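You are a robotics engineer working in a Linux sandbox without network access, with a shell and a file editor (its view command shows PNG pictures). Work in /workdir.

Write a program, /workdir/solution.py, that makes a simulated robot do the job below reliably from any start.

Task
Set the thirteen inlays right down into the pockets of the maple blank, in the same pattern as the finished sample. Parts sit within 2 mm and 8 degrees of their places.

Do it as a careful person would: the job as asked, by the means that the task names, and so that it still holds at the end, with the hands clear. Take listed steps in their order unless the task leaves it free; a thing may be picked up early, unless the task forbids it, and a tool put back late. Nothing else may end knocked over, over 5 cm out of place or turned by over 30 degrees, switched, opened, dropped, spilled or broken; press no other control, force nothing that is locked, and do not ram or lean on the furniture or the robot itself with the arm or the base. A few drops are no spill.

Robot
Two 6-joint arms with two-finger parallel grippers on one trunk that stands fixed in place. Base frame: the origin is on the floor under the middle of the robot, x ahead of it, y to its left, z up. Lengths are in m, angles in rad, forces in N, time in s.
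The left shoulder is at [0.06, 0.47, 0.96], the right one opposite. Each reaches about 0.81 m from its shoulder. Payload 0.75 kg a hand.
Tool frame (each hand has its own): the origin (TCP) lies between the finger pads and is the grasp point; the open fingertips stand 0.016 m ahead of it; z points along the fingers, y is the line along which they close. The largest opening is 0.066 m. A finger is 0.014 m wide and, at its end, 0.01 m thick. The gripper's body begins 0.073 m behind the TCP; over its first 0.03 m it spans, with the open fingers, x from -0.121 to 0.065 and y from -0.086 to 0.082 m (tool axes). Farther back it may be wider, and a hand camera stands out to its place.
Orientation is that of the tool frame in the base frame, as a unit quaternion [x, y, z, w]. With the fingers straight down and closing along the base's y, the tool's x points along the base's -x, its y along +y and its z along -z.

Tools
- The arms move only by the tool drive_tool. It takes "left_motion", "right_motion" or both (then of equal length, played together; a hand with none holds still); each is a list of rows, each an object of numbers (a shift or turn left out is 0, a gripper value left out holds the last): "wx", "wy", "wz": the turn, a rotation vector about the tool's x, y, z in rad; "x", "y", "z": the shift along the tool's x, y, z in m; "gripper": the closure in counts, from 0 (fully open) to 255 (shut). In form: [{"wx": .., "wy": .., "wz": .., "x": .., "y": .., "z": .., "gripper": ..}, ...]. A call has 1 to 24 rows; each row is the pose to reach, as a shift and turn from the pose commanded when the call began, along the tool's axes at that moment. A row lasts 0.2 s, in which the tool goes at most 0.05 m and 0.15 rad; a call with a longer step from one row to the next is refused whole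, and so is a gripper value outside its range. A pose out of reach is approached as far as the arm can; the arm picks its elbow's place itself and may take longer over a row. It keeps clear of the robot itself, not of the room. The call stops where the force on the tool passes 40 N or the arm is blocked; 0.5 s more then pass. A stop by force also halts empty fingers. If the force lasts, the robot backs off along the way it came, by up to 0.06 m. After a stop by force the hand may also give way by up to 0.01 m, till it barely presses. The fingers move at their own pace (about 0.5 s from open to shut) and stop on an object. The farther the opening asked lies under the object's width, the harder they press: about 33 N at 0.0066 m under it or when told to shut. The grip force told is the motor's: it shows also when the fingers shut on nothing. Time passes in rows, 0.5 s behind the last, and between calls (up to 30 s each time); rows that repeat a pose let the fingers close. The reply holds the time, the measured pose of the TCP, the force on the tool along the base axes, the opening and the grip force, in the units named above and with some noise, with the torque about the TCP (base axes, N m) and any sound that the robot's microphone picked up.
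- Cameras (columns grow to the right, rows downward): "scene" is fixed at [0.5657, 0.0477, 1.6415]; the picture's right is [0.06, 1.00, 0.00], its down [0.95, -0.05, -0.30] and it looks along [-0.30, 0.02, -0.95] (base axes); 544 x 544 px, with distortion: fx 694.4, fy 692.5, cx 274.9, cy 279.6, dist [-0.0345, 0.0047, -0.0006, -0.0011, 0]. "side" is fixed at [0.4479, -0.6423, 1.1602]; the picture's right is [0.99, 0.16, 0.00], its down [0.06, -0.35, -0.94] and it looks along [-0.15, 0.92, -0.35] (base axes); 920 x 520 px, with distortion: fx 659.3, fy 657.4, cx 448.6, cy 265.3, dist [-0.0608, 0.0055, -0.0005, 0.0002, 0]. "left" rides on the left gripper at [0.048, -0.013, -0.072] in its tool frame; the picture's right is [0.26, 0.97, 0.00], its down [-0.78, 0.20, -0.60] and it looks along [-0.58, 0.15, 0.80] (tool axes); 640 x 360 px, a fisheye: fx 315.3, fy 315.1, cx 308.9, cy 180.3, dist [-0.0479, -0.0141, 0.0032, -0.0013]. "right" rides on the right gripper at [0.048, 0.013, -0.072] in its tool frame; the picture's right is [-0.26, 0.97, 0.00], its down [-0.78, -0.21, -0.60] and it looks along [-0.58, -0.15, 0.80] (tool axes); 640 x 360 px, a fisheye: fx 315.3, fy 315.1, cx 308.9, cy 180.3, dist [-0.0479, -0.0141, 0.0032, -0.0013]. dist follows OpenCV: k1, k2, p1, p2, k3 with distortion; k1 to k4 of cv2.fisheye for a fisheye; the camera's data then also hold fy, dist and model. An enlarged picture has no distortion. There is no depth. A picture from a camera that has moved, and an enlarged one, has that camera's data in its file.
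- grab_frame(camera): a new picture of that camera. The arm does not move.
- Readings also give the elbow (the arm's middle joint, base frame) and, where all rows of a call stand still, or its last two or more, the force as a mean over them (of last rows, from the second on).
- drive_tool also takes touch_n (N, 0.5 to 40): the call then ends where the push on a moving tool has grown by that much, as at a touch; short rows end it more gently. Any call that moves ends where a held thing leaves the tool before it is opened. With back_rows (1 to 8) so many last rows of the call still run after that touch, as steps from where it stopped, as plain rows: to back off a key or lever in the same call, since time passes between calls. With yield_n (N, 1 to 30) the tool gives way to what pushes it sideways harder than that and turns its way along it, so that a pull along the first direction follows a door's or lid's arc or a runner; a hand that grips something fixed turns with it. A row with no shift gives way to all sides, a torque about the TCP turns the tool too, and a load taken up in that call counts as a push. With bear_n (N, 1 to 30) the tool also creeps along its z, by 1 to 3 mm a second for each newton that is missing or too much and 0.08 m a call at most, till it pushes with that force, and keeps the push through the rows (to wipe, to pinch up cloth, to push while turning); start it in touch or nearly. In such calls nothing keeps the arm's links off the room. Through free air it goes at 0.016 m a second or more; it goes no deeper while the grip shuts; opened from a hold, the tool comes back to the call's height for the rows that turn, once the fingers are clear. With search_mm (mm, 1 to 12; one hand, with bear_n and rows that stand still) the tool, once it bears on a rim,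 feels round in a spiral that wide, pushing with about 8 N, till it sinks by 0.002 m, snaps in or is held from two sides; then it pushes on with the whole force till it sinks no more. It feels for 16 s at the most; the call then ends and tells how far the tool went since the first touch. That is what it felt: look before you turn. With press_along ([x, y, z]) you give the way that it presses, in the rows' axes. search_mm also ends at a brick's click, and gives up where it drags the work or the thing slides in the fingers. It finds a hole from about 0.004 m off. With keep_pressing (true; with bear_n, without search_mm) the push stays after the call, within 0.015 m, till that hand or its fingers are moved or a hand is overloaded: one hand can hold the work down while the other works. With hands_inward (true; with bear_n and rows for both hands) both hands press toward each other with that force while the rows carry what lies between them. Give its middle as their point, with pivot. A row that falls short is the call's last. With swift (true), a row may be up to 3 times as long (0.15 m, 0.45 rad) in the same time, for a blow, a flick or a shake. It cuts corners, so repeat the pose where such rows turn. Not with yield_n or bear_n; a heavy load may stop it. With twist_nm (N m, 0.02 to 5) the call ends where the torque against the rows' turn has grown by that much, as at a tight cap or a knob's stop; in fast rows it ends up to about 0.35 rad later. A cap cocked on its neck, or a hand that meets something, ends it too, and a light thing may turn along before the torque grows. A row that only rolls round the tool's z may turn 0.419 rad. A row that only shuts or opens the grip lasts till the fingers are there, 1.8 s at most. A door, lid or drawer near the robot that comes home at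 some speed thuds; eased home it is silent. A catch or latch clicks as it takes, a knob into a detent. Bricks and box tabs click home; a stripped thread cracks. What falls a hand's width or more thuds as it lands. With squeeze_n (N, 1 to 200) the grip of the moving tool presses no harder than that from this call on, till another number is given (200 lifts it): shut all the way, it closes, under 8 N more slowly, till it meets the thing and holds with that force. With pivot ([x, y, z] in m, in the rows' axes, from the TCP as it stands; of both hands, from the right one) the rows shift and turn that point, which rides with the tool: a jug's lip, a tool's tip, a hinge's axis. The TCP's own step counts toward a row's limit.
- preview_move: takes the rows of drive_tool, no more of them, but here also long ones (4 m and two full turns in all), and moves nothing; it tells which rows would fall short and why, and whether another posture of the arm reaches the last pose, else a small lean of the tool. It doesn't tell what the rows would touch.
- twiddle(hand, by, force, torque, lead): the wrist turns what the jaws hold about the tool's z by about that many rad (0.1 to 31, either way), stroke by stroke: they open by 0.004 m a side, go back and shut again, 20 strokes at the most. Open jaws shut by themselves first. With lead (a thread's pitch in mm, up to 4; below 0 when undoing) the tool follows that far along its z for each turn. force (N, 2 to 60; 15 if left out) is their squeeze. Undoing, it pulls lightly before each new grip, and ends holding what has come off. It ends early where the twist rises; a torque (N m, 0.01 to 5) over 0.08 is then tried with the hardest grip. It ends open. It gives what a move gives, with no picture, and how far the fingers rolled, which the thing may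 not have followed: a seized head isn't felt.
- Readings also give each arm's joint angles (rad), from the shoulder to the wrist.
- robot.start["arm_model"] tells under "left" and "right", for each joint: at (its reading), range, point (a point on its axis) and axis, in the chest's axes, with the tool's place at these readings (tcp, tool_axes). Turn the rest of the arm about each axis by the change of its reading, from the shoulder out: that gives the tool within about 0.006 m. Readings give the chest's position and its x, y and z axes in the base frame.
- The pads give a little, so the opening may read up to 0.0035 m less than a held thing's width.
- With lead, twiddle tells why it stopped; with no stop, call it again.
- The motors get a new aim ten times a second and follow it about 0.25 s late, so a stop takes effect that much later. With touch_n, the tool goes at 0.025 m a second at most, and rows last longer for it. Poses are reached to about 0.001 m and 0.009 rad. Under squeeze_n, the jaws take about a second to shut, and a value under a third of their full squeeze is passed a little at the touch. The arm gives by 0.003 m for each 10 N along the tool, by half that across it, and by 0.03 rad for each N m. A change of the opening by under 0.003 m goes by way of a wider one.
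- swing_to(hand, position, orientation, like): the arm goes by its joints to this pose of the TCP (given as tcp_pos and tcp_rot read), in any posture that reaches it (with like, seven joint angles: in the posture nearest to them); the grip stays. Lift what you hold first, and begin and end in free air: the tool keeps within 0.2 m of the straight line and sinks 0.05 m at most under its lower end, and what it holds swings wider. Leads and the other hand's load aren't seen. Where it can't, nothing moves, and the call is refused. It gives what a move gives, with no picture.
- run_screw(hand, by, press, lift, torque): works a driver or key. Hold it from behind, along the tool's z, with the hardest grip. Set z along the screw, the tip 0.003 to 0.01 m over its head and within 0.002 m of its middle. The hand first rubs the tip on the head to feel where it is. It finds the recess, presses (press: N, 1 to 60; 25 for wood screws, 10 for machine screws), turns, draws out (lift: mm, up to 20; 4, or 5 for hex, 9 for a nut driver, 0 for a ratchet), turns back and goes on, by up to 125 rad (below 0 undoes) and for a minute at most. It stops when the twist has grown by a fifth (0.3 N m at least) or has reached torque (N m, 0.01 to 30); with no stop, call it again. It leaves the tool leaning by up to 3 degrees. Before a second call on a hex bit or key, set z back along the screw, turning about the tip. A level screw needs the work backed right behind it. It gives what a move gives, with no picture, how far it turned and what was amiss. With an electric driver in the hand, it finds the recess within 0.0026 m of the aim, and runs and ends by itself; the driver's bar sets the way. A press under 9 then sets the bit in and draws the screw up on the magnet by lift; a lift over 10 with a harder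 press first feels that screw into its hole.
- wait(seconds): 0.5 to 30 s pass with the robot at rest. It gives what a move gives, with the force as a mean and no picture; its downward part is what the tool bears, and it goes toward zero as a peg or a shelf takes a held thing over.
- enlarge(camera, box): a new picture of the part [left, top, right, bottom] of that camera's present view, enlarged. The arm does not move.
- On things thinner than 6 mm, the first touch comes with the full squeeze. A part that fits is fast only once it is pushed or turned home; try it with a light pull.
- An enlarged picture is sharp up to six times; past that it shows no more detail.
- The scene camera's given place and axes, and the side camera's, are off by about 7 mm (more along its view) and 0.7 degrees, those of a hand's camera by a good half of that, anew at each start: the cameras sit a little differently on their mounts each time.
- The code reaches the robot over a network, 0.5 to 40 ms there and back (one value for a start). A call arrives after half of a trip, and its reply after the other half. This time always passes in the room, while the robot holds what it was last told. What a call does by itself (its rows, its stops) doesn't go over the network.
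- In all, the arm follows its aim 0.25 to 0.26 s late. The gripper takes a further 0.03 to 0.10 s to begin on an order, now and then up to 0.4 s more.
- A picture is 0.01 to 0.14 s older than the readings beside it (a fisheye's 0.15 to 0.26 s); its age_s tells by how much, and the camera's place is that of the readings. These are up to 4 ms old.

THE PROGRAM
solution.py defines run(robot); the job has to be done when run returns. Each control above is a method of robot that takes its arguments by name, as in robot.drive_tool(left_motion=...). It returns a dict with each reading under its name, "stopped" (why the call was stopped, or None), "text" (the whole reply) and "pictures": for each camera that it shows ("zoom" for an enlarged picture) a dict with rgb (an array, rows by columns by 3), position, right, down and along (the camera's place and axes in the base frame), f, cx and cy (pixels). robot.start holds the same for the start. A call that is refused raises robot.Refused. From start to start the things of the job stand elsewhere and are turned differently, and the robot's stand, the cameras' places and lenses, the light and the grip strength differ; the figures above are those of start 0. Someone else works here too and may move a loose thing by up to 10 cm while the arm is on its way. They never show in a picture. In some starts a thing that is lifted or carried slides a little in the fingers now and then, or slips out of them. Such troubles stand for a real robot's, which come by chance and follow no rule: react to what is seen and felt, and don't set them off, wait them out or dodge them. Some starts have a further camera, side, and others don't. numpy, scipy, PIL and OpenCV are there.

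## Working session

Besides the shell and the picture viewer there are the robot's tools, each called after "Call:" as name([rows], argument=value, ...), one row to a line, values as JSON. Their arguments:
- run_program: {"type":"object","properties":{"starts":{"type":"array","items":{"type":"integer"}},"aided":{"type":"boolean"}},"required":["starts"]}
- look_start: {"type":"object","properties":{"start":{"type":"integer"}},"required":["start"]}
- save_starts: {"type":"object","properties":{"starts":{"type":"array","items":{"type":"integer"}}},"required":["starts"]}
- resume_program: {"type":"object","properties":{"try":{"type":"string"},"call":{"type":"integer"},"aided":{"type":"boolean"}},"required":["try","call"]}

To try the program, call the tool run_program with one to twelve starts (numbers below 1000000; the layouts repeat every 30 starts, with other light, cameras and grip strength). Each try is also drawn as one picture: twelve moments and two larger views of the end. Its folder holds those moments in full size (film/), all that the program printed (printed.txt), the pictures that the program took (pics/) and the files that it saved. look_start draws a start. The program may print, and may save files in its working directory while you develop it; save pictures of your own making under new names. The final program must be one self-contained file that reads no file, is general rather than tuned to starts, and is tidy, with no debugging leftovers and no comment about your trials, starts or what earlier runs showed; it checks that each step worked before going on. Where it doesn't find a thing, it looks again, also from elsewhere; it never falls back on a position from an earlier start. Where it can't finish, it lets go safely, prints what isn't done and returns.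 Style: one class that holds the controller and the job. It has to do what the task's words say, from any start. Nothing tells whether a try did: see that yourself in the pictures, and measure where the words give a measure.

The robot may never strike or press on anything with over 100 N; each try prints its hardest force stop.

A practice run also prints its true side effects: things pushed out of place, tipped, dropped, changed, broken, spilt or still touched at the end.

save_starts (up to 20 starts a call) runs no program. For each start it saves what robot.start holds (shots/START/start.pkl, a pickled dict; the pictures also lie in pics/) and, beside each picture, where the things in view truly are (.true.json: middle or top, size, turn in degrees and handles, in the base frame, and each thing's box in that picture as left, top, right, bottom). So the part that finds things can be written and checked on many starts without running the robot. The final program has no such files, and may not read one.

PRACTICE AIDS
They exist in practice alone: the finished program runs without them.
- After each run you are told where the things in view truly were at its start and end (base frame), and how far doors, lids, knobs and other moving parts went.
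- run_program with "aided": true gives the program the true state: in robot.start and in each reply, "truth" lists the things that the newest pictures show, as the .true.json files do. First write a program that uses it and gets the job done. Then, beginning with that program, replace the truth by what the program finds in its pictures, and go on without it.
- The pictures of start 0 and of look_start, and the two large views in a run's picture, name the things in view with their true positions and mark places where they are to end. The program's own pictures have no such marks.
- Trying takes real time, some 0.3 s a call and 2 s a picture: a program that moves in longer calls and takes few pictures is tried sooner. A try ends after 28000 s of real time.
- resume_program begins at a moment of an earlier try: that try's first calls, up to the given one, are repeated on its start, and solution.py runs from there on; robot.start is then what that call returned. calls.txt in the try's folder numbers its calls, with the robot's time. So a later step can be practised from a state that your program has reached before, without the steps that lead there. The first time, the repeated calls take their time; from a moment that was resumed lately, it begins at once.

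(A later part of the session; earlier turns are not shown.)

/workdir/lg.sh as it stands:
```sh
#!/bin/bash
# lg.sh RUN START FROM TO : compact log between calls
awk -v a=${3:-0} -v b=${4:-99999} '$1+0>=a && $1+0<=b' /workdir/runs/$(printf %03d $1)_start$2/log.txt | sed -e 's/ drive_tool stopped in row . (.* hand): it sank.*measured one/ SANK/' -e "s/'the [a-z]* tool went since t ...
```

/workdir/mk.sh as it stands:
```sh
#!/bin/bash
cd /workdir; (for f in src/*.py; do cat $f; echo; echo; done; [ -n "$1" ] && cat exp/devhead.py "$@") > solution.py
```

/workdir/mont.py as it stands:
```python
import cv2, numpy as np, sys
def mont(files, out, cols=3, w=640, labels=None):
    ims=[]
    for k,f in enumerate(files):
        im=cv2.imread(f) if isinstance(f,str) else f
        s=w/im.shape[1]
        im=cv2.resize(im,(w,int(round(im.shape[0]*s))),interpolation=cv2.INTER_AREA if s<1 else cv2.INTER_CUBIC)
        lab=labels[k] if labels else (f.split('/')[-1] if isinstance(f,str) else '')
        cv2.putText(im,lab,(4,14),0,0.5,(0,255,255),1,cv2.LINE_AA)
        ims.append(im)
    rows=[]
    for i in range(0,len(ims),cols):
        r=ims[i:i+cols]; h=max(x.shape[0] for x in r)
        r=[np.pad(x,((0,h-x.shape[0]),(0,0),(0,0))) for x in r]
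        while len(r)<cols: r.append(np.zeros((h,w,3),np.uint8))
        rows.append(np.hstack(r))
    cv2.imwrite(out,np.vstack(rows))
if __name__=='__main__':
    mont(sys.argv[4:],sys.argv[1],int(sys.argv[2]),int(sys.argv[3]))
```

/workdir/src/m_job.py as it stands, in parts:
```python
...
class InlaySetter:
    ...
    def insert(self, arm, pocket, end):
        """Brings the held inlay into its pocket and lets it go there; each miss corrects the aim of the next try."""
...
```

```bash
cd /workdir; ls runs/021_start153 | grep -v '^[kv][0-9]'; for s in "21 153 361 red.dot" "21 154 229 black.bar" "21 156 138 red.dot" "21 172 85 black.dot" "22 207 392 black.dot" "20 128 594 teal.bar"; do set -- $s; echo "== $s"; ./lg.sh $1 $2 0 40 | grep 'calibrated right' | sed 's/.*blank/blank/'; ./lg.sh $1 $2 $3 $(($3+40)) | grep "found.*$4\|survey" | head -5; tail -1 runs/0$1_start$2/printed.txt | cut -c1-150; done
```

```text
calls.pkl
calls.txt
film
film.png
log.txt
pics
printed.txt
solution.py
== 21 153 361 red.dot
blank [0.6031 0.0417 0.0214]
 370 783 survey 3 lacking {('red', 'dot')}
 376 808 found pic 114 red dot (677.7 66.0 746.5) t0 y150 s0.87
Not set: red dot (pocket 8 from the right)
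== 21 154 229 black.bar
blank [ 0.5029 0.0356 -0.004 ]
 238 533 found pic 73 black bar (457.8 131.5 746.5) t0 y-175 s0.86
 238 533 survey 6 lacking set()
Not set: red dot (pocket 8 from the right)
== 21 156 138 red.dot
blank [0.5002 0.03 0.0051]
 147 304 found pic 44 red dot (431.7 60.4 753.5) t0 y170 s0.87
 147 304 found pic 44 red dot (460.8 -42.4 746.5) t0 y166 s0.97
 147 304 survey 10 lacking set()
All thirteen inlays are set.
== 21 172 85 black.dot
blank [ 0.6056 0.0358 -0.0021]
 94 211 found pic 27 black dot (655.1 -65.0 746.5) t0 y177 s0.85
 94 211 found pic 27 black dot (470.9 126.4 753.5) t0 y170 s0.85
 94 211 survey 12 lacking set()
 107 241 found pic 30 black dot (655.1 -65.0 746.5) t0 y143 s0.85
 107 241 found pic 30 black dot (470.9 126.3 753.5) t0 y170 s0.85
Not set: black dot (pocket 2 from the right)
== 22 207 392 black.dot
blank [ 0.5545 -0.1147 -0.0046]
 401 825 found pic 124 black dot (517.2 52.4 746.5) t0 y133 s0.86
 401 825 survey 1 lacking set()
 406 836 found pic 126 black dot (514.9 53.2 746.5) t0 y177 s0.66
All thirteen inlays are set.
== 20 128 594 teal.bar
blank [ 0.6089 -0.0619 0.005 ]
 603 1112 found pic 219 teal bar (480.3 3.9 750.9) t90 y101 s0.94
 603 1112 survey 6 lacking set()
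Not set: red dot (pocket 8 from the right), purple diamond (pocket 10 from the right), teal bar (pocket 11 from the right), black dot (pocket 12 from 
```

```bash
cd /workdir; timeout 300 python3 t12.py 24 27 8; ./mk.sh exp/none.py
```

```text
24 0.612 51s ord 7s ba10:4.8>l43t9 ba8:5.4>r43t9 di9/90:5.8>l48t0 ar0/90:8.1>>r24t0
27 0.534 39s ord 10s do1/90:5.9>r0t0 ar12/90:6.1>>l36t0
8 0.605 16s ord 6s ba8:3.6r42t5 ba10:5.1>l43t9 ar12/90:7.3>>l42t0
```

Call:
run_program(starts=[211,212,213,215,216,219,221,222,223,226,227,234])

```text
start 211: the program ran to its end; ended at 976 s after 456 calls; force stops 0; side effects: none; picture: runs/023_start211/film.png
truly, at the start (base frame, m): red arrow inlay middle [0.473, 0.113, 0.753], turned -101.0 degrees; black dot inlay middle [0.428, 0.087, 0.753], turned 86.0 degrees; teal bar inlay middle [0.477, -0.066, 0.753], turned -95.0 degrees; purple diamond inlay middle [0.428, -0.069, 0.753], turned 100.0 degrees; black bar inlay middle [0.381, 0.236, 0.746], turned 95.0 degrees; red dot inlay middle [0.473, 0.061, 0.753], turned 91.0 degrees; teal lozenge inlay middle [0.381, 0.008, 0.746], turned 118.0 degrees; red dot inlay middle [0.49, -0.14, 0.753], turned -156.0 degrees; black bar inlay middle [0.392, -0.106, 0.746], turned 171.0 degrees; purple diamond inlay middle [0.428, 0.139, 0.753], turned 96.0 degrees; teal bar inlay middle [0.473, 0.009, 0.753], turned -10.0 degrees; black dot inlay middle [0.428, -0.017, 0.753], turned 87.0 degrees; red arrow inlay middle [0.467, 0.206, 0.753], turned -162.0 degrees; felt-topped inlay board middle [0.451, 0.035, 0.743], turned -90.0 degrees; green cue tip middle [0.412, 0.319, 0.761], turned -90.0 degrees; orange tip clamp middle [0.51, 0.319, 0.773],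 turned -90.0 degrees
truly, at the end (base frame, m): red arrow inlay middle [0.553, -0.105, 0.789], turned -90.0 degrees; black dot inlay middle [0.553, 0.148, 0.789], turned -60.0 degrees; teal bar inlay middle [0.553, -0.061, 0.789], turned -90.0 degrees; purple diamond inlay middle [0.553, -0.036, 0.789], turned 90.0 degrees; black bar inlay middle [0.553, 0.081, 0.789], turned -90.0 degrees; red dot inlay middle [0.553, 0.064, 0.789], turned 178.0 degrees; teal lozenge inlay middle [0.553, 0.035, 0.789], turned 90.0 degrees; red dot inlay middle [0.553, 0.006, 0.789], turned -38.0 degrees; black bar inlay middle [0.553, -0.011, 0.789], turned 90.0 degrees; purple diamond inlay middle [0.553, 0.106, 0.789], turned 90.0 degrees; teal bar inlay middle [0.553, 0.132, 0.789], turned 90.0 degrees; black dot inlay middle [0.553, -0.078, 0.789], turned 71.0 degrees; red arrow inlay middle [0.553, 0.175, 0.789], turned 90.0 degrees; blue cue tip middle [0.412, 0.373, 0.761], turned -90.0 degrees; black cue tip middle [0.412, 0.427, 0.761], turned -90.0 degrees; green cue tip middle [0.412, 0.319, 0.761], turned -90.0 degrees
M291 the red dot does not sit in its pocket
All thirteen inlays are set.

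start 212: the program ran to its end; ended at 901 s after 427 calls; force stops 0; side effects: none; picture: runs/023_start212/film.png
truly, at the start (base frame, m): red arrow inlay middle [0.499, 0.054, 0.751], turned -6.0 degrees; black dot inlay middle [0.428, 0.037, 0.753], turned 86.0 degrees; teal bar inlay middle [0.473, -0.093, 0.753], turned 3.0 degrees; purple diamond inlay middle [0.428, -0.119, 0.753], turned 100.0 degrees; black bar inlay middle [0.367, 0.131, 0.746], turned 153.0 degrees; red dot inlay middle [0.502, 0.087, 0.746], turned -2.0 degrees; teal lozenge inlay middle [0.405, -0.021, 0.752], turned -53.0 degrees; red dot inlay middle [0.503, -0.164, 0.746], turned -26.0 degrees; black bar inlay middle [0.377, -0.095, 0.746], turned -162.0 degrees; purple diamond inlay middle [0.363, 0.085, 0.746], turned 60.0 degrees; teal bar inlay middle [0.473, -0.041, 0.753], turned -10.0 degrees; black dot inlay middle [0.428, -0.067, 0.753], turned 87.0 degrees; red arrow inlay middle [0.473, 0.152, 0.753], turned -30.0 degrees; felt-topped inlay board middle [0.451, -0.015, 0.743], turned -90.0 degrees; pocketed maple blank middle [0.553, -0.015, 0.764], turned -90.0 degrees; green cue tip middle [0.412, 0.269, 0.761], turned -90.0 degrees
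truly, at the end (base frame, m): red arrow inlay middle [0.553, -0.155, 0.789], turned -90.0 degrees; black dot inlay middle [0.553, 0.098, 0.789], turned 150.0 degrees; teal bar inlay middle [0.553, -0.111, 0.789], turned -90.0 degrees; purple diamond inlay middle [0.553, -0.086, 0.789], turned 90.0 degrees; black bar inlay middle [0.553, 0.031, 0.789], turned 90.0 degrees; red dot inlay middle [0.553, 0.014, 0.789], turned -105.0 degrees; teal lozenge inlay middle [0.553, -0.015, 0.789], turned 90.0 degrees; red dot inlay middle [0.553, -0.045, 0.789], turned 66.0 degrees; black bar inlay middle [0.553, -0.061, 0.789], turned 90.0 degrees; purple diamond inlay middle [0.553, 0.056, 0.789], turned 91.0 degrees; teal bar inlay middle [0.553, 0.081, 0.789], turned 90.0 degrees; black dot inlay middle [0.553, -0.129, 0.789], turned 39.0 degrees; red arrow inlay middle [0.553, 0.124, 0.789], turned 90.0 degrees; brown cue tip middle [0.412, 0.431, 0.761], turned -90.0 degrees; blue cue tip middle [0.412, 0.323, 0.761], turned -90.0 degrees; green cue tip middle [0.412, 0.269, 0.761], turned -90.0 degrees
All thirteen inlays are set.

start 213: the program ran to its end; ended at 895 s after 425 calls; force stops 0; side effects: none; picture: runs/023_start213/film.png
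truly, at the start (base frame, m): red arrow inlay middle [0.533, 0.115, 0.753], turned -102.0 degrees; black dot inlay middle [0.448, 0.035, 0.746], turned 171.0 degrees; teal bar inlay middle [0.531, -0.041, 0.753], turned 2.0 degrees; purple diamond inlay middle [0.485, -0.066, 0.753], turned 99.0 degrees; black bar inlay middle [0.489, 0.194, 0.753], turned -7.0 degrees; red dot inlay middle [0.517, 0.077, 0.753], turned -131.0 degrees; teal lozenge inlay middle [0.487, 0.038, 0.753], turned -83.0 degrees; red dot inlay middle [0.509, -0.112, 0.753], turned 122.0 degrees; black bar inlay middle [0.437, -0.067, 0.746], turned -70.0 degrees; purple diamond inlay middle [0.488, 0.142, 0.753], turned 95.0 degrees; teal bar inlay middle [0.531, 0.011, 0.753], turned -11.0 degrees; black dot inlay middle [0.476, -0.019, 0.753], turned -50.0 degrees; red arrow inlay middle [0.548, 0.166, 0.753], turned -112.0 degrees; green cue tip middle [0.462, 0.319, 0.761], turned -90.0 degrees; blue cue tip middle [0.462, 0.373, 0.761], turned -90.0 degrees; white ferrule middle [0.51, 0.319, 0.759], turned -90.0 degrees
truly, at the end (base frame, m): red arrow inlay middle [0.597, -0.106, 0.789], turned -91.0 degrees; black dot inlay middle [0.602, 0.147, 0.789], turned 115.0 degrees; teal bar inlay middle [0.598, -0.063, 0.789], turned -91.0 degrees; purple diamond inlay middle [0.599, -0.038, 0.789], turned 89.0 degrees; black bar inlay middle [0.601, 0.079, 0.789], turned -91.0 degrees; red dot inlay middle [0.601, 0.062, 0.789], turned -106.0 degrees; teal lozenge inlay middle [0.6, 0.033, 0.789], turned -92.0 degrees; red dot inlay middle [0.6, 0.004, 0.789], turned 73.0 degrees; black bar inlay middle [0.599, -0.013, 0.789], turned -91.0 degrees; purple diamond inlay middle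 [0.602, 0.105, 0.789], turned 89.0 degrees; teal bar inlay middle [0.602, 0.129, 0.789], turned -91.0 degrees; black dot inlay middle [0.598, -0.08, 0.789], turned -80.0 degrees; red arrow inlay middle [0.603, 0.173, 0.789], turned 89.0 degrees; blue cue tip middle [0.462, 0.373, 0.761], turned -90.0 degrees; black cue tip middle [0.462, 0.427, 0.761], turned -90.0 degrees; green cue tip middle [0.462, 0.319, 0.761], turned -90.0 degrees
All thirteen inlays are set.

start 215: the program ran to its end; ended at 948 s after 459 calls; force stops 0; side effects: none; picture: runs/023_start215/film.png
truly, at the start (base frame, m): red arrow inlay middle [0.473, 0.013, 0.753], turned -101.0 degrees; black dot inlay middle [0.432, 0.011, 0.753], turned 42.0 degrees; teal bar inlay middle [0.499, -0.138, 0.751], turned 64.0 degrees; purple diamond inlay middle [0.428, -0.169, 0.753], turned 100.0 degrees; black bar inlay middle [0.422, 0.102, 0.753], turned 48.0 degrees; red dot inlay middle [0.61, -0.15, 0.746], turned 16.0 degrees; teal lozenge inlay middle [0.403, -0.079, 0.751], turned 33.0 degrees; red dot inlay middle [0.473, -0.195, 0.753], turned 82.0 degrees; black bar inlay middle [0.446, -0.253, 0.751], turned 159.0 degrees; purple diamond inlay middle [0.385, 0.014, 0.746], turned -68.0 degrees; teal bar inlay middle [0.473, -0.091, 0.753], turned -10.0 degrees; black dot inlay middle [0.428, -0.117, 0.753], turned 87.0 degrees; red arrow inlay middle [0.484, 0.121, 0.752], turned -68.0 degrees; green cue tip middle [0.412, 0.219, 0.761], turned -90.0 degrees; white ferrule middle [0.46, 0.219, 0.759], turned -90.0 degrees; orange tip clamp middle [0.51, 0.219, 0.773], turned -90.0 degrees
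truly, at the end (base frame, m): red arrow inlay middle [0.553, -0.205, 0.789], turned -90.0 degrees; black dot inlay middle [0.553, 0.048, 0.789], turned 86.0 degrees; teal bar inlay middle [0.553, -0.162, 0.789], turned 89.0 degrees; purple diamond inlay middle [0.553, -0.137, 0.789], turned 91.0 degrees; black bar inlay middle [0.553, -0.019, 0.789], turned 90.0 degrees; red dot inlay middle [0.553, -0.036, 0.789], turned 96.0 degrees; teal lozenge inlay middle [0.553, -0.065, 0.789], turned -89.0 degrees; red dot inlay middle [0.553, -0.094, 0.789], turned 18.0 degrees; black bar inlay middle [0.553, -0.111, 0.789], turned -90.0 degrees; purple diamond inlay middle [0.553, 0.006, 0.789], turned -90.0 degrees; teal bar inlay middle [0.553, 0.031, 0.789], turned 90.0 degrees; black dot inlay middle [0.553, -0.179, 0.789], turned 100.0 degrees; red arrow inlay middle [0.553, 0.074, 0.789], turned 90.0 degrees; brown cue tip middle [0.412, 0.381, 0.761], turned -90.0 degrees; black cue tip middle [0.412, 0.327, 0.761], turned -90.0 degrees; blue cue tip middle [0.412, 0.273, 0.761], turned -90.0 degrees
M410 the red arrow does not sit in its pocket
All thirteen inlays are set.

start 216: the program ran to its end; ended at 920 s after 411 calls; force stops 0; side effects: none; picture: runs/023_start216/film.png
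truly, at the start (base frame, m): red arrow inlay middle [0.432, 0.117, 0.753], turned -99.0 degrees; black dot inlay middle [0.372, 0.094, 0.753], turned 168.0 degrees; teal bar inlay middle [0.437, -0.039, 0.753], turned 5.0 degrees; purple diamond inlay middle [0.366, -0.06, 0.748], turned 85.0 degrees; black bar inlay middle [0.338, 0.22, 0.746], turned -157.0 degrees; red dot inlay middle [0.434, 0.065, 0.753], turned 93.0 degrees; teal lozenge inlay middle [0.332, 0.043, 0.746], turned 45.0 degrees; red dot inlay middle [0.439, -0.091, 0.753], turned 84.0 degrees; black bar inlay middle [0.351, -0.161, 0.746], turned 23.0 degrees; purple diamond inlay middle [0.386, 0.142, 0.753], turned 98.0 degrees; teal bar inlay middle [0.435, 0.013, 0.753], turned -8.0 degrees; black dot inlay middle [0.391, -0.014, 0.753], turned 89.0 degrees; red arrow inlay middle [0.43, 0.169, 0.753], turned -84.0 degrees; felt-topped inlay board middle [0.413, 0.039, 0.743], turned -88.0 degrees; pocketed maple blank middle [0.503, 0.035, 0.764], turned -90.0 degrees; green cue tip middle [0.362, 0.319, 0.761], turned -90.0 degrees
truly, at the end (base frame, m): red arrow inlay middle [0.503, -0.105, 0.789], turned -90.0 degrees; black dot inlay middle [0.503, 0.148, 0.789], turned -131.0 degrees; teal bar inlay middle [0.503, -0.061, 0.789], turned -90.0 degrees; purple diamond inlay middle [0.503, -0.037, 0.789], turned -90.0 degrees; black bar inlay middle [0.503, 0.081, 0.789], turned 90.0 degrees; red dot inlay middle [0.503, 0.064, 0.789], turned -33.0 degrees; teal lozenge inlay middle [0.503, 0.035, 0.789], turned 90.0 degrees; red dot inlay middle [0.503, 0.006, 0.789], turned -155.0 degrees; black bar inlay middle [0.503, -0.011, 0.789], turned 90.0 degrees; purple diamond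 inlay middle [0.503, 0.106, 0.789], turned 90.0 degrees; teal bar inlay middle [0.503, 0.131, 0.789], turned 89.0 degrees; black dot inlay middle [0.502, -0.079, 0.789], turned -140.0 degrees; red arrow inlay middle [0.503, 0.174, 0.789], turned 90.0 degrees; blue cue tip middle [0.362, 0.373, 0.761], turned -90.0 degrees; black cue tip middle [0.362, 0.427, 0.761], turned -90.0 degrees; green cue tip middle [0.362, 0.319, 0.761], turned -90.0 degrees
All thirteen inlays are set.

start 219: the program ran to its end; ended at 1140 s after 561 calls; force stops 0; side effects: none; picture: runs/023_start219/film.png
truly, at the start (base frame, m): red arrow inlay middle [0.473, 0.063, 0.753], turned -101.0 degrees; black dot inlay middle [0.432, 0.054, 0.753], turned 24.0 degrees; teal bar inlay middle [0.465, -0.113, 0.753], turned -105.0 degrees; purple diamond inlay middle [0.372, -0.107, 0.746], turned -3.0 degrees; black bar inlay middle [0.379, 0.127, 0.746], turned 141.0 degrees; red dot inlay middle [0.451, 0.016, 0.753], turned -36.0 degrees; teal lozenge inlay middle [0.404, 0.004, 0.751], turned 122.0 degrees; red dot inlay middle [0.473, -0.145, 0.753], turned 82.0 degrees; black bar inlay middle [0.435, -0.192, 0.753], turned -78.0 degrees; purple diamond inlay middle [0.428, 0.089, 0.753], turned 96.0 degrees; teal bar inlay middle [0.473, -0.041, 0.753], turned -10.0 degrees; black dot inlay middle [0.38, -0.074, 0.746], turned -134.0 degrees; red arrow inlay middle [0.473, 0.115, 0.753], turned -86.0 degrees; green cue tip middle [0.412, 0.269, 0.761], turned -90.0 degrees; white ferrule middle [0.46, 0.269, 0.759], turned -90.0 degrees; blue cue tip middle [0.412, 0.323, 0.761], turned -90.0 degrees
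truly, at the end (base frame, m): red arrow inlay middle [0.563, -0.153, 0.789], turned -89.0 degrees; black dot inlay middle [0.557, 0.1, 0.789], turned -78.0 degrees; teal bar inlay middle [0.562, -0.11, 0.789], turned -89.0 degrees; purple diamond inlay middle [0.561, -0.085, 0.789], turned 91.0 degrees; black bar inlay middle [0.559, 0.033, 0.789], turned 91.0 degrees; red dot inlay middle [0.559, 0.015, 0.789], turned -124.0 degrees; teal lozenge inlay middle [0.56, -0.014, 0.789], turned -89.0 degrees; red dot inlay middle [0.561, -0.043, 0.789], turned -137.0 degrees; black bar inlay middle [0.561, -0.06, 0.789], turned -89.0 degrees; purple diamond inlay middle [0.558, 0.058, 0.789], turned 91.0 degrees; teal bar inlay middle [0.557, 0.083, 0.789], turned 91.0 degrees; black dot inlay middle [0.563, -0.127, 0.789], turned -135.0 degrees; red arrow inlay middle [0.556, 0.126, 0.789], turned 91.0 degrees; black cue tip middle [0.412, 0.377, 0.761], turned -90.0 degrees; brown cue tip middle [0.412, 0.431, 0.761], turned -90.0 degrees; blue cue tip middle [0.412, 0.323, 0.761], turned -90.0 degrees
M69 the teal bar is not under the hand
M232 the black bar does not sit in its pocket
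M390 the fingers did not close on the black bar as they should
All thirteen inlays are set.

start 221: the program ran to its end; ended at 1078 s after 501 calls; force stops 0; side effects: none; picture: runs/023_start221/film.png
truly, at the start (base frame, m): red arrow inlay middle [0.441, -0.044, 0.753], turned -8.0 degrees; black dot inlay middle [0.375, -0.074, 0.753], turned 81.0 degrees; teal bar inlay middle [0.424, -0.195, 0.753], turned 87.0 degrees; purple diamond inlay middle [0.361, -0.229, 0.753], turned 95.0 degrees; black bar inlay middle [0.385, 0.03, 0.753], turned -11.0 degrees; red dot inlay middle [0.429, -0.09, 0.753], turned -79.0 degrees; teal lozenge inlay middle [0.37, -0.126, 0.753], turned -87.0 degrees; red dot inlay middle [0.403, -0.259, 0.753], turned 77.0 degrees; black bar inlay middle [0.331, -0.299, 0.752], turned 91.0 degrees; purple diamond inlay middle [0.391, -0.038, 0.753], turned -33.0 degrees; teal bar inlay middle [0.413, -0.156, 0.753], turned -15.0 degrees; black dot inlay middle [0.38, -0.183, 0.753], turned -43.0 degrees; red arrow inlay middle [0.425, 0.058, 0.751], turned -151.0 degrees; green cue tip middle [0.362, 0.169, 0.761], turned -90.0 degrees; white ferrule middle [0.41, 0.169, 0.759], turned -90.0 degrees; orange tip clamp middle [0.46, 0.169, 0.773], turned -90.0 degrees
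truly, at the end (base frame, m): red arrow inlay middle [0.503, -0.255, 0.789], turned -90.0 degrees; black dot inlay middle [0.503, -0.002, 0.789], turned 116.0 degrees; teal bar inlay middle [0.503, -0.211, 0.789], turned 90.0 degrees; purple diamond inlay middle [0.503, -0.186, 0.789], turned -90.0 degrees; black bar inlay middle [0.503, -0.069, 0.789], turned -91.0 degrees; red dot inlay middle [0.503, -0.086, 0.789], turned 43.0 degrees; teal lozenge inlay middle [0.503, -0.115, 0.789], turned 90.0 degrees; red dot inlay middle [0.503, -0.144, 0.789], turned -122.0 degrees; black bar inlay middle [0.503, -0.161, 0.789], turned 90.0 degrees; purple diamond inlay middle [0.503, -0.043, 0.789], turned -89.0 degrees; teal bar inlay middle [0.503, -0.019, 0.789], turned 91.0 degrees; black dot inlay middle [0.503, -0.229, 0.789], turned -64.0 degrees; red arrow inlay middle [0.503, 0.025, 0.789], turned 90.0 degrees; brown cue tip middle [0.362, 0.331, 0.761], turned -90.0 degrees; black cue tip middle [0.362, 0.277, 0.761], turned -90.0 degrees; white ferrule middle [0.41, 0.331, 0.759], turned -90.0 degrees
M91 the red arrow does not sit in its pocket
M161 the black bar does not sit in its pocket
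All thirteen inlays are set.

start 222: the program ran to its end; ended at 898 s after 437 calls; force stops 0; side effects: none; picture: runs/023_start222/film.png
truly, at the start (base frame, m): red arrow inlay middle [0.473, 0.113, 0.753], turned -101.0 degrees; black dot inlay middle [0.443, 0.089, 0.753], turned 148.0 degrees; teal bar inlay middle [0.473, -0.043, 0.753], turned 3.0 degrees; purple diamond inlay middle [0.428, -0.069, 0.753], turned 100.0 degrees; black bar inlay middle [0.438, 0.2, 0.753], turned 122.0 degrees; red dot inlay middle [0.473, 0.061, 0.753], turned 91.0 degrees; teal lozenge inlay middle [0.378, 0.068, 0.746], turned 148.0 degrees; red dot inlay middle [0.387, -0.03, 0.746], turned 106.0 degrees; black bar inlay middle [0.36, -0.143, 0.746], turned -141.0 degrees; purple diamond inlay middle [0.428, 0.139, 0.753], turned 96.0 degrees; teal bar inlay middle [0.473, 0.009, 0.753], turned -10.0 degrees; black dot inlay middle [0.42, -0.01, 0.753], turned -96.0 degrees; red arrow inlay middle [0.488, 0.236, 0.746], turned 29.0 degrees; green cue tip middle [0.412, 0.319, 0.761], turned -90.0 degrees; orange tip clamp middle [0.51, 0.319, 0.773], turned -90.0 degrees; blue cue tip middle [0.412, 0.373, 0.761], turned -90.0 degrees
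truly, at the end (base frame, m): red arrow inlay middle [0.553, -0.105, 0.789], turned -90.0 degrees; black dot inlay middle [0.553, 0.148, 0.789], turned -149.0 degrees; teal bar inlay middle [0.553, -0.062, 0.789], turned -90.0 degrees; purple diamond inlay middle [0.553, -0.037, 0.789], turned 90.0 degrees; black bar inlay middle [0.553, -0.012, 0.789], turned 90.0 degrees; red dot inlay middle [0.553, 0.064, 0.789], turned -8.0 degrees; teal lozenge inlay middle [0.553, 0.035, 0.789], turned -91.0 degrees; red dot inlay middle [0.553, 0.005, 0.789], turned 165.0 degrees; black bar inlay middle [0.553, 0.081, 0.789], turned -90.0 degrees; purple diamond inlay middle [0.553, 0.106, 0.789], turned 90.0 degrees; teal bar inlay middle [0.553, 0.131, 0.789], turned 90.0 degrees; black dot inlay middle [0.553, -0.079, 0.789], turned -175.0 degrees; red arrow inlay middle [0.553, 0.174, 0.789], turned 90.0 degrees; blue cue tip middle [0.412, 0.373, 0.761], turned -90.0 degrees; black cue tip middle [0.412, 0.427, 0.761], turned -90.0 degrees; green cue tip middle [0.412, 0.319, 0.761], turned -90.0 degrees
M270 the black dot is not where it was seen
All thirteen inlays are set.

start 223: the program ran to its end; ended at 1138 s after 535 calls; force stops 0; side effects: none; picture: runs/023_start223/film.png
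truly, at the start (base frame, m): red arrow inlay middle [0.474, -0.015, 0.753], turned -106.0 degrees; black dot inlay middle [0.427, -0.037, 0.753], turned 81.0 degrees; teal bar inlay middle [0.464, -0.194, 0.753], turned -82.0 degrees; purple diamond inlay middle [0.415, -0.207, 0.753], turned -56.0 degrees; black bar inlay middle [0.453, 0.135, 0.746], turned -129.0 degrees; red dot inlay middle [0.487, -0.064, 0.753], turned 112.0 degrees; teal lozenge inlay middle [0.423, -0.089, 0.753], turned -87.0 degrees; red dot inlay middle [0.47, -0.262, 0.753], turned 30.0 degrees; black bar inlay middle [0.362, -0.261, 0.746], turned 120.0 degrees; purple diamond inlay middle [0.408, 0.022, 0.751], turned -163.0 degrees; teal bar inlay middle [0.476, -0.107, 0.753], turned -29.0 degrees; black dot inlay middle [0.418, -0.141, 0.753], turned 82.0 degrees; red arrow inlay middle [0.475, 0.065, 0.753], turned -64.0 degrees; green cue tip middle [0.412, 0.219, 0.761], turned -90.0 degrees; white ferrule middle [0.46, 0.219, 0.759], turned -90.0 degrees; orange tip clamp middle [0.51, 0.219, 0.773], turned -90.0 degrees
truly, at the end (base frame, m): red arrow inlay middle [0.553, -0.205, 0.789], turned -90.0 degrees; black dot inlay middle [0.553, 0.048, 0.789], turned 29.0 degrees; teal bar inlay middle [0.553, -0.161, 0.789], turned -90.0 degrees; purple diamond inlay middle [0.553, -0.136, 0.789], turned -90.0 degrees; black bar inlay middle [0.553, -0.111, 0.789], turned -91.0 degrees; red dot inlay middle [0.553, -0.036, 0.789], turned -154.0 degrees; teal lozenge inlay middle [0.553, -0.065, 0.789], turned -90.0 degrees; red dot inlay middle [0.553, -0.094, 0.789], turned 0.0 degrees; black bar inlay middle [0.552, -0.019, 0.789], turned -90.0 degrees; purple diamond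 inlay middle [0.552, 0.006, 0.789], turned -90.0 degrees; teal bar inlay middle [0.553, 0.031, 0.789], turned 91.0 degrees; black dot inlay middle [0.553, -0.179, 0.789], turned 64.0 degrees; red arrow inlay middle [0.553, 0.075, 0.789], turned 90.0 degrees; brown cue tip middle [0.412, 0.381, 0.761], turned -90.0 degrees; black cue tip middle [0.412, 0.327, 0.761], turned -90.0 degrees; blue cue tip middle [0.412, 0.273, 0.761], turned -90.0 degrees
M217 the red dot does not sit in its pocket
M366 the fingers did not close on the red dot as they should
All thirteen inlays are set.

start 226: the program ran to its end; ended at 930 s after 453 calls; force stops 0; side effects: none; picture: runs/023_start226/film.png
truly, at the start (base frame, m): red arrow inlay middle [0.477, 0.088, 0.753], turned -103.0 degrees; black dot inlay middle [0.403, 0.057, 0.746], turned -92.0 degrees; teal bar inlay middle [0.471, -0.068, 0.753], turned 1.0 degrees; purple diamond inlay middle [0.387, -0.052, 0.746], turned -146.0 degrees; black bar inlay middle [0.379, 0.156, 0.746], turned 42.0 degrees; red dot inlay middle [0.475, 0.036, 0.753], turned 89.0 degrees; teal lozenge inlay middle [0.359, 0.069, 0.746], turned 36.0 degrees; red dot inlay middle [0.469, -0.12, 0.753], turned 80.0 degrees; black bar inlay middle [0.385, -0.197, 0.746], turned -50.0 degrees; purple diamond inlay middle [0.432, 0.139, 0.753], turned 66.0 degrees; teal bar inlay middle [0.473, -0.016, 0.753], turned -12.0 degrees; black dot inlay middle [0.427, -0.04, 0.753], turned 85.0 degrees; red arrow inlay middle [0.471, 0.18, 0.753], turned -84.0 degrees; green cue tip middle [0.412, 0.269, 0.761], turned -90.0 degrees; blue cue tip middle [0.412, 0.323, 0.761], turned -90.0 degrees; white ferrule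 middle [0.46, 0.269, 0.759], turned -90.0 degrees
truly, at the end (base frame, m): red arrow inlay middle [0.554, -0.155, 0.789], turned -90.0 degrees; black dot inlay middle [0.554, 0.098, 0.789], turned 170.0 degrees; teal bar inlay middle [0.554, -0.111, 0.789], turned -90.0 degrees; purple diamond inlay middle [0.554, -0.087, 0.789], turned -90.0 degrees; black bar inlay middle [0.554, 0.031, 0.789], turned -90.0 degrees; red dot inlay middle [0.553, 0.014, 0.789], turned 115.0 degrees; teal lozenge inlay middle [0.554, -0.015, 0.789], turned 90.0 degrees; red dot inlay middle [0.554, -0.044, 0.789], turned -147.0 degrees; black bar inlay middle [0.554, -0.061, 0.789], turned 90.0 degrees; purple diamond inlay middle [0.554, 0.056, 0.789], turned 90.0 degrees; teal bar inlay middle [0.554, 0.081, 0.789], turned -90.0 degrees; black dot inlay middle [0.554, -0.129, 0.789], turned 40.0 degrees; red arrow inlay middle [0.554, 0.125, 0.789], turned 90.0 degrees; black cue tip middle [0.412, 0.377, 0.761], turned -90.0 degrees; brown cue tip middle [0.412, 0.431, 0.761], turned -90.0 degrees; blue cue tip middle [0.412, 0.323, 0.761], turned -90.0 degrees
M111 the black bar is not under the hand
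All thirteen inlays are set.

start 227: the program ran to its end; ended at 902 s after 428 calls; force stops 0; side effects: none; picture: runs/023_start227/film.png
truly, at the start (base frame, m): red arrow inlay middle [0.423, 0.013, 0.753], turned -101.0 degrees; black dot inlay middle [0.378, -0.013, 0.753], turned 86.0 degrees; teal bar inlay middle [0.424, -0.163, 0.753], turned -120.0 degrees; purple diamond inlay middle [0.319, -0.08, 0.746], turned -4.0 degrees; black bar inlay middle [0.316, 0.091, 0.746], turned 133.0 degrees; red dot inlay middle [0.423, -0.039, 0.753], turned 91.0 degrees; teal lozenge inlay middle [0.333, -0.034, 0.746], turned 126.0 degrees; red dot inlay middle [0.456, -0.226, 0.746], turned 92.0 degrees; black bar inlay middle [0.33, -0.221, 0.746], turned 122.0 degrees; purple diamond inlay middle [0.326, 0.016, 0.746], turned 82.0 degrees; teal bar inlay middle [0.423, -0.091, 0.753], turned -10.0 degrees; black dot inlay middle [0.378, -0.117, 0.753], turned 87.0 degrees; red arrow inlay middle [0.404, 0.097, 0.753], turned -89.0 degrees; felt-topped inlay board middle [0.401, -0.065, 0.743], turned -90.0 degrees; pocketed maple blank middle [0.503, -0.065, 0.764], turned -90.0 degrees; green cue tip middle [0.362, 0.219, 0.761], turned -90.0 degrees
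truly, at the end (base frame, m): red arrow inlay middle [0.503, -0.205, 0.789], turned -90.0 degrees; black dot inlay middle [0.504, 0.049, 0.789], turned 49.0 degrees; teal bar inlay middle [0.503, -0.161, 0.789], turned 90.0 degrees; purple diamond inlay middle [0.503, -0.136, 0.789], turned 90.0 degrees; black bar inlay middle [0.503, -0.018, 0.789], turned 90.0 degrees; red dot inlay middle [0.503, -0.036, 0.789], turned -142.0 degrees; teal lozenge inlay middle [0.503, -0.065, 0.789], turned -90.0 degrees; red dot inlay middle [0.503, -0.094, 0.789], turned -160.0 degrees; black bar inlay middle [0.503, -0.112, 0.789], turned 90.0 degrees; purple diamond inlay middle [0.503, 0.007, 0.789], turned 90.0 degrees; teal bar inlay middle [0.503, 0.032, 0.789], turned 90.0 degrees; black dot inlay middle [0.503, -0.179, 0.789], turned -41.0 degrees; red arrow inlay middle [0.503, 0.075, 0.789], turned 90.0 degrees; brown cue tip middle [0.362, 0.381, 0.761], turned -90.0 degrees; black cue tip middle [0.362, 0.327, 0.761], turned -90.0 degrees; white ferrule middle [0.41, 0.381, 0.759], turned -90.0 degrees
M380 the red arrow is not where it was seen
All thirteen inlays are set.

start 234: the program ran to its end; ended at 1218 s after 526 calls; force stops 0; side effects: none; picture: runs/023_start234/film.png
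truly, at the start (base frame, m): red arrow inlay middle [0.553, 0.016, 0.747], turned -73.0 degrees; black dot inlay middle [0.472, -0.002, 0.753], turned 86.0 degrees; teal bar inlay middle [0.516, -0.133, 0.753], turned 3.0 degrees; purple diamond inlay middle [0.459, -0.168, 0.753], turned 55.0 degrees; black bar inlay middle [0.424, 0.077, 0.746], turned -104.0 degrees; red dot inlay middle [0.503, -0.008, 0.753], turned 89.0 degrees; teal lozenge inlay middle [0.472, -0.054, 0.753], turned -82.0 degrees; red dot inlay middle [0.53, -0.169, 0.753], turned 160.0 degrees; black bar inlay middle [0.409, -0.247, 0.746], turned 0.0 degrees; purple diamond inlay middle [0.439, 0.037, 0.748], turned 99.0 degrees; teal bar inlay middle [0.517, -0.081, 0.753], turned -10.0 degrees; black dot inlay middle [0.471, -0.106, 0.753], turned 87.0 degrees; red arrow inlay middle [0.491, 0.098, 0.753], turned -162.0 degrees; green cue tip middle [0.462, 0.219, 0.761], turned -90.0 degrees; blue cue tip middle [0.462, 0.273, 0.761], turned -90.0 degrees; white ferrule middle [0.51, 0.219, 0.759], turned -90.0 degrees
truly, at the end (base frame, m): red arrow inlay middle [0.603, -0.205, 0.789], turned -90.0 degrees; black dot inlay middle [0.602, 0.049, 0.789], turned 42.0 degrees; teal bar inlay middle [0.603, -0.161, 0.789], turned -90.0 degrees; purple diamond inlay middle [0.603, -0.136, 0.789], turned 90.0 degrees; black bar inlay middle [0.602, -0.018, 0.789], turned -90.0 degrees; red dot inlay middle [0.602, -0.035, 0.789], turned 73.0 degrees; teal lozenge inlay middle [0.602, -0.065, 0.789], turned -90.0 degrees; red dot inlay middle [0.603, -0.094, 0.789], turned 110.0 degrees; black bar inlay middle [0.603, -0.111, 0.789], turned -90.0 degrees; purple diamond inlay middle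 [0.602, 0.006, 0.789], turned -90.0 degrees; teal bar inlay middle [0.602, 0.032, 0.789], turned 91.0 degrees; black dot inlay middle [0.603, -0.178, 0.789], turned 34.0 degrees; red arrow inlay middle [0.601, 0.075, 0.789], turned 90.0 degrees; brown cue tip middle [0.462, 0.381, 0.761], turned -90.0 degrees; black cue tip middle [0.462, 0.327, 0.761], turned -90.0 degrees; blue cue tip middle [0.462, 0.273, 0.761], turned -90.0 degrees
M411 the right arm stopped: stopped in row 8 (right hand): the held thing left the tool; the commanded pose is now the measured one
All thirteen inlays are set.
```

```bash
cd /workdir; cp -r src src_023; f(){ echo "=== $1 $2"; ./lg.sh $1 $2 $(($3-$4)) $(($3+$5)) | grep -v 'blank pic\|found pic\|track pic\|held pic\|  off\| off \|overview' | cut -c1-150; }; f 23 211 291 30 40; f 23 215 410 30 40; f 23 221 91 30 25; f 23 221 161 25 25
```

```text
=== 23 211
 264 566 HOME 8 pic 79 s0.96 c1.00 n36 [0.0 0.2 0.5 |1.6 -0.7 0.0]
 264 566 plan 7 red dot (474.8 62.1 753.5) t0 y170 s0.95 cost 0.4 left w12 slant 30>30 roll -0 seat
 266 572 plan 7 red dot (472.2 60.6 753.5) t0 y8 s0.89 cost 0.4 left w12 slant 30>30 roll 0 seat
 275 590 fingers 0.0 -> 10.8 hand (473.4 58.1 758.4)
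 281 604 ENTER dot 7 left sl30 tilt13 wend0 down21 pull21 aim (-1.5 0.0 0.0) F [-5. 0. 1.]
 282 604 RESULT (0.7 1.1 -1.5) tilt 0.4
 283 605 fingers 24.0 -> 23.5 hand (555.7 60.9 798.5)
 287 615 OUT 7 pic 86 s0.82 c1.00 n28 [-0.3 -1.0 -3.9 |3.8 -3.4 0.1]
 289 617 OUT 7 pic 87 s0.83 c1.00 n25 [-0.3 -1.1 -4.7 |4.9 -4.2 0.0]
 291 622 OUT 7 pic 88 s0.48 c0.96 n26 [0.2 0.5 -2.9 |-3.2 2.0 0.0]
 291 622 MISHAP the red dot does not sit in its pocket
 300 628 survey 5 lacking set()
 300 628 plan 10 teal bar (472.9 10.4 748.0) t9 y-99 s0.94 cost 0.8 left w8 slant 26>18 roll -5 seat
 303 641 plan 10 teal bar (472.4 9.4 753.5) t0 y-100 s0.96 cost 0.3 left w8 slant 24>24 roll 0 seat
 315 665 fingers 0.0 -> 6.8 hand (470.9 4.2 757.5)
 326 694 ENTER bar 10 left sl24 tilt13 wend0 down36 pull11 aim (-1.5 -0.0 0.0) F [-11. 1. 6.]
 327 694 RESULT (0.5 -0.3 -0.2) tilt 0.8
 328 696 fingers 20.0 -> 19.8 hand (558.2 129.6 791.4)
=== 23 215
 380 789 plan 12 red arrow (475.4 122.3 746.5) t0 y-165 s0.59 cost 1.5 left w14 slant 12>13 roll -0 seat
 391 814 fingers 0.0 -> 13.2 hand (474.6 127.4 748.1)
 400 839 ENTER arrow 12 left sl14 tilt13 wend5 down24 pull22 aim (-1.5 0.0 0.0) F [-11. -2. 3.]
 401 839 RESULT (-1.9 1.5 -1.2) tilt 4.8
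 402 840 fingers 26.0 -> 25.9 hand (546.4 71.6 790.8)
 406 850 OUT 12 pic 124 s0.55 c0.93 n83 [-0.1 1.0 4.3 |7.0 1.0 0.3]
 408 853 OUT 12 pic 125 s0.30 c0.93 n56 [0.3 -0.5 3.3 |3.8 0.7 0.1]
 410 860 OUT 12 pic 126 s0.59 c0.93 n99 [0.4 0.8 3.4 |1.6 -4.2 0.2]
 410 860 MISHAP the red arrow does not sit in its pocket
 419 865 survey 1 lacking set()
 419 865 plan 12 red arrow (543.5 79.4 796.9) t23 y1 s0.97 cost 1.3 left w14 slant 15>30 roll 13 seat
 422 874 plan 12 red arrow (542.4 79.9 796.7) t22 y0 s0.86 cost 1.2 left w14 slant 15>30 roll 12 seat
 428 884 fingers 0.0 -> 13.9 hand (544.6 72.0 795.8)
 434 901 ENTER arrow 12 left sl29 tilt13 wend0 down24 pull22 aim (-1.5 0.0 0.0) F [-11. -1. 5.]
 435 901 RESULT (-1.0 1.4 1.1) tilt 0.5
 436 902 fingers 26.0 -> 25.5 hand (545.6 71.7 791.4)
 440 910 HOME 12 pic 134 s0.98 c1.00 n49 [-0.2 0.5 0.0 |0.5 -0.6 0.1]
 444 921 HOME 0 pic 135 s0.96 c1.00 n49 [-0.1 -0.0 0.1 |-0.6 -0.9 -0.5]
 444 921 HOME 1 pic 135 s0.95 c1.00 n28 [-0.0 -0.0 0.0 |-0.5 -0.7 0.0]
 444 921 HOME 2 pic 135 s0.84 c1.00 n45 [-0.1 0.0 -0.0 |-1.5 -0.4 -0.8]
 446 924 HOME 3 pic 136 s0.93 c1.00 n50 [-0.2 -0.1 -0.1 |-0.6 -0.9 0.4]
 446 924 HOME 4 pic 136 s0.95 c0.90 n43 [0.0 0.2 0.2 |-0.8 0.9 -0.3]
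 446 924 HOME 5 pic 136 s0.97 c1.00 n28 [0.0 0.2 -0.1 |-0.6 -1.3 -0.0]
 448 927 HOME 6 pic 137 s0.96 c1.00 n61 [0.0 0.0 0.1 |0.1 -1.6 0.9]
 450 930 HOME 7 pic 138 s0.93 c1.00 n30 [-0.0 0.2 -0.0 |-0.6 -1.0 0.0]
 450 930 HOME 8 pic 138 s0.98 c0.80 n37 [-0.0 0.3 -0.0 |0.2 0.2 0.3]
 450 930 HOME 9 pic 138 s0.91 c1.00 n54 [-0.2 -0.1 -0.0 |-0.1 -0.1 -0.1]
=== 23 221
 61 142 PROUD 0 pic 21 s0.95 c1.00 n74 [0.3 1.2 1.8 |12.5 -0.9 -2.3]
 70 165 PRESS sway0.0
 71 167 PRESSED 0 (0.7 2.8 2.0)
 73 171 PROUD 0 pic 23 s0.97 c1.00 n66 [-0.2 0.5 2.2 |11.3 0.3 -0.7]
 80 191 PRESS sway0.0
 81 192 PRESSED 0 (0.3 1.9 2.4)
 83 198 PROUD 0 pic 25 s0.95 c1.00 n60 [-0.2 -0.1 2.5 |10.8 -0.7 -0.3]
 88 212 PRESS sway0.0
 89 213 PRESSED 0 (-0.0 1.3 2.6)
 91 216 PROUD 0 pic 27 s0.96 c1.00 n66 [-0.1 -0.4 2.2 |11.3 -0.8 -1.1]
 91 216 MISHAP the red arrow does not sit in its pocket
 100 221 survey 13 lacking set()
 100 221 plan 2 teal bar (423.8 -194.8 753.5) t0 y177 s0.90 cost 0.1 right w8 slant 0>0 roll -0 seat
 102 243 plan 2 teal bar (423.9 -193.5 753.5) t0 y177 s0.88 cost 0.0 right w8 slant 0>0 roll 0 seat
 109 257 fingers 0.0 -> 6.9 hand (422.9 -194.0 752.6)
=== 23 221
 137 311 ENTER bar 4 right sl2 tilt13 wend0 down35 pull10 aim (-1.5 0.0 0.0) F [-5. -0. 3.]
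 138 311 RESULT (-0.5 -1.2 -0.6) tilt 0.1
 139 312 fingers 20.0 -> 20.1 hand (505.1 -159.0 788.5)
 142 319 OUT 4 pic 43 s0.72 c1.00 n46 [-0.1 -0.0 0.8 |3.1 -5.9 -0.2]
 144 325 PROUD 4 pic 44 s0.83 c1.00 n50 [-0.1 -0.0 1.5 |-2.7 -10.9 1.1]
 149 338 PRESS sway0.0
 150 339 PRESSED 4 (1.7 -0.1 1.6)
 152 344 PROUD 4 pic 46 s0.91 c1.00 n50 [-0.0 -0.0 2.4 |2.3 -11.9 0.0]
 158 361 PRESS sway0.0
 159 362 PRESSED 4 (1.5 0.2 2.5)
 161 366 OUT 4 pic 48 s0.68 c1.00 n41 [-0.0 -0.1 -1.2 |-0.7 -2.5 1.3]
 161 366 MISHAP the black bar does not sit in its pocket
 170 370 survey 12 lacking set()
 170 370 plan 8 black bar (383.6 27.5 753.5) t0 y-101 s0.97 cost 0.2 right w8 slant 12>12 roll -0 seat
 173 390 plan 8 black bar (386.2 31.5 753.5) t0 y-101 s0.93 cost 0.1 right w8 slant 12>12 roll 0 seat
 182 406 fingers 0.0 -> 6.9 hand (384.4 32.8 754.3)
```

```bash
cd /workdir; ./lg.sh 23 211 278 291 | cut -c1-150; ./lg.sh 23 215 396 406 | cut -c1-150; python3 - <<'EOF'
import cv2,sys
sys.path.insert(0,'/workdir')
from mont import mont
L=[(211,84),(211,85),(211,86),(211,88),(215,122),(215,123),(215,124),(215,126),(221,21),(221,27),(221,43),(221,46)]
ims=[]
for s,n in L:
    im=cv2.imread(f'/workdir/runs/023_start{s}/v{n:03d}.jpg'); h,w=im.shape[:2]; ims.append(im[h//5:h*4//5,w//5:w*4//5].copy())
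mont(ims,'/tmp/m.png',4,380,['%d:%d'%x for x in L])
EOF
```

```text
 278 594 held pic 83 True s0.89 c1.00 n37 SLID(0.69) [-2.9 0.9 5.2 |-0.8 0.6 -2.2] o10.8
 278 594 blank pic 83 7 True s0.91 n194 [1.2 0.6 0.3 |0.9 -0.1 0.1]
 278 594 off (-1.4 -3.7 12.2) tilt 2.4
 280 598 held pic 84 True s0.74 c1.00 n37 first [0.2 -0.0 0.0 |-0.2 -0.3 -0.5] o10.8
 280 598 blank pic 84 7 True s0.90 n254 [0.0 -0.3 0.1 |0.4 -0.4 0.3]
 280 598 off (0.7 0.0 14.2) tilt 18.3
 281 604 ENTER dot 7 left sl30 tilt13 wend0 down21 pull21 aim (-1.5 0.0 0.0) F [-5. 0. 1.]
 282 604 blank pic 85 7 True s0.87 n229 [0.3 -0.7 1.1 |0.3 -0.0 -0.0]
 282 604 RESULT (0.7 1.1 -1.5) tilt 0.4
 283 605 fingers 24.0 -> 23.5 hand (555.7 60.9 798.5)
 287 615 blank pic 86 7 True s0.85 n277 [-0.5 0.6 0.1 |-0.3 -0.3 -0.2]
 287 615 OUT 7 pic 86 s0.82 c1.00 n28 [-0.3 -1.0 -3.9 |3.8 -3.4 0.1]
 289 617 blank pic 87 7 True s0.84 n283 [-0.8 2.0 -3.5 |0.4 0.3 0.2]
 289 617 OUT 7 pic 87 s0.83 c1.00 n25 [-0.3 -1.1 -4.7 |4.9 -4.2 0.0]
 291 622 blank pic 88 7 True s0.87 n176 [0.8 -1.4 -0.7 |-0.9 -0.3 -0.7]
 291 622 OUT 7 pic 88 s0.48 c0.96 n26 [0.2 0.5 -2.9 |-3.2 2.0 0.0]
 291 622 MISHAP the red dot does not sit in its pocket
 397 831 held pic 121 True s0.80 c1.00 n76 first [0.2 0.1 -0.2 |-0.0 -0.1 0.5] o13.2
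 397 831 blank pic 121 12 True s0.87 n74 [-0.6 -0.1 0.2 |-0.8 -0.3 -0.1]
 397 831 off (2.6 -0.9 17.6) tilt 16.9
 399 833 held pic 122 True s0.84 c1.00 n77 first [0.0 0.0 -0.0 |-0.1 0.2 -0.0] o13.2
 399 833 blank pic 122 12 True s0.71 n86 [0.2 0.5 1.4 |-0.6 -0.3 0.0]
 399 833 off (0.1 0.4 14.5) tilt 17.0
 400 839 ENTER arrow 12 left sl14 tilt13 wend5 down24 pull22 aim (-1.5 0.0 0.0) F [-11. -2. 3.]
 401 839 blank pic 123 12 True s0.89 n104 [0.6 -1.1 1.3 |0.2 0.1 0.1]
 401 839 RESULT (-1.9 1.5 -1.2) tilt 4.8
 402 840 fingers 26.0 -> 25.9 hand (546.4 71.6 790.8)
 406 850 blank pic 124 12 True s0.82 n107 [-0.1 2.4 -1.6 |-0.6 -0.1 -0.1]
 406 850 OUT 12 pic 124 s0.55 c0.93 n83 [-0.1 1.0 4.3 |7.0 1.0 0.3]
```

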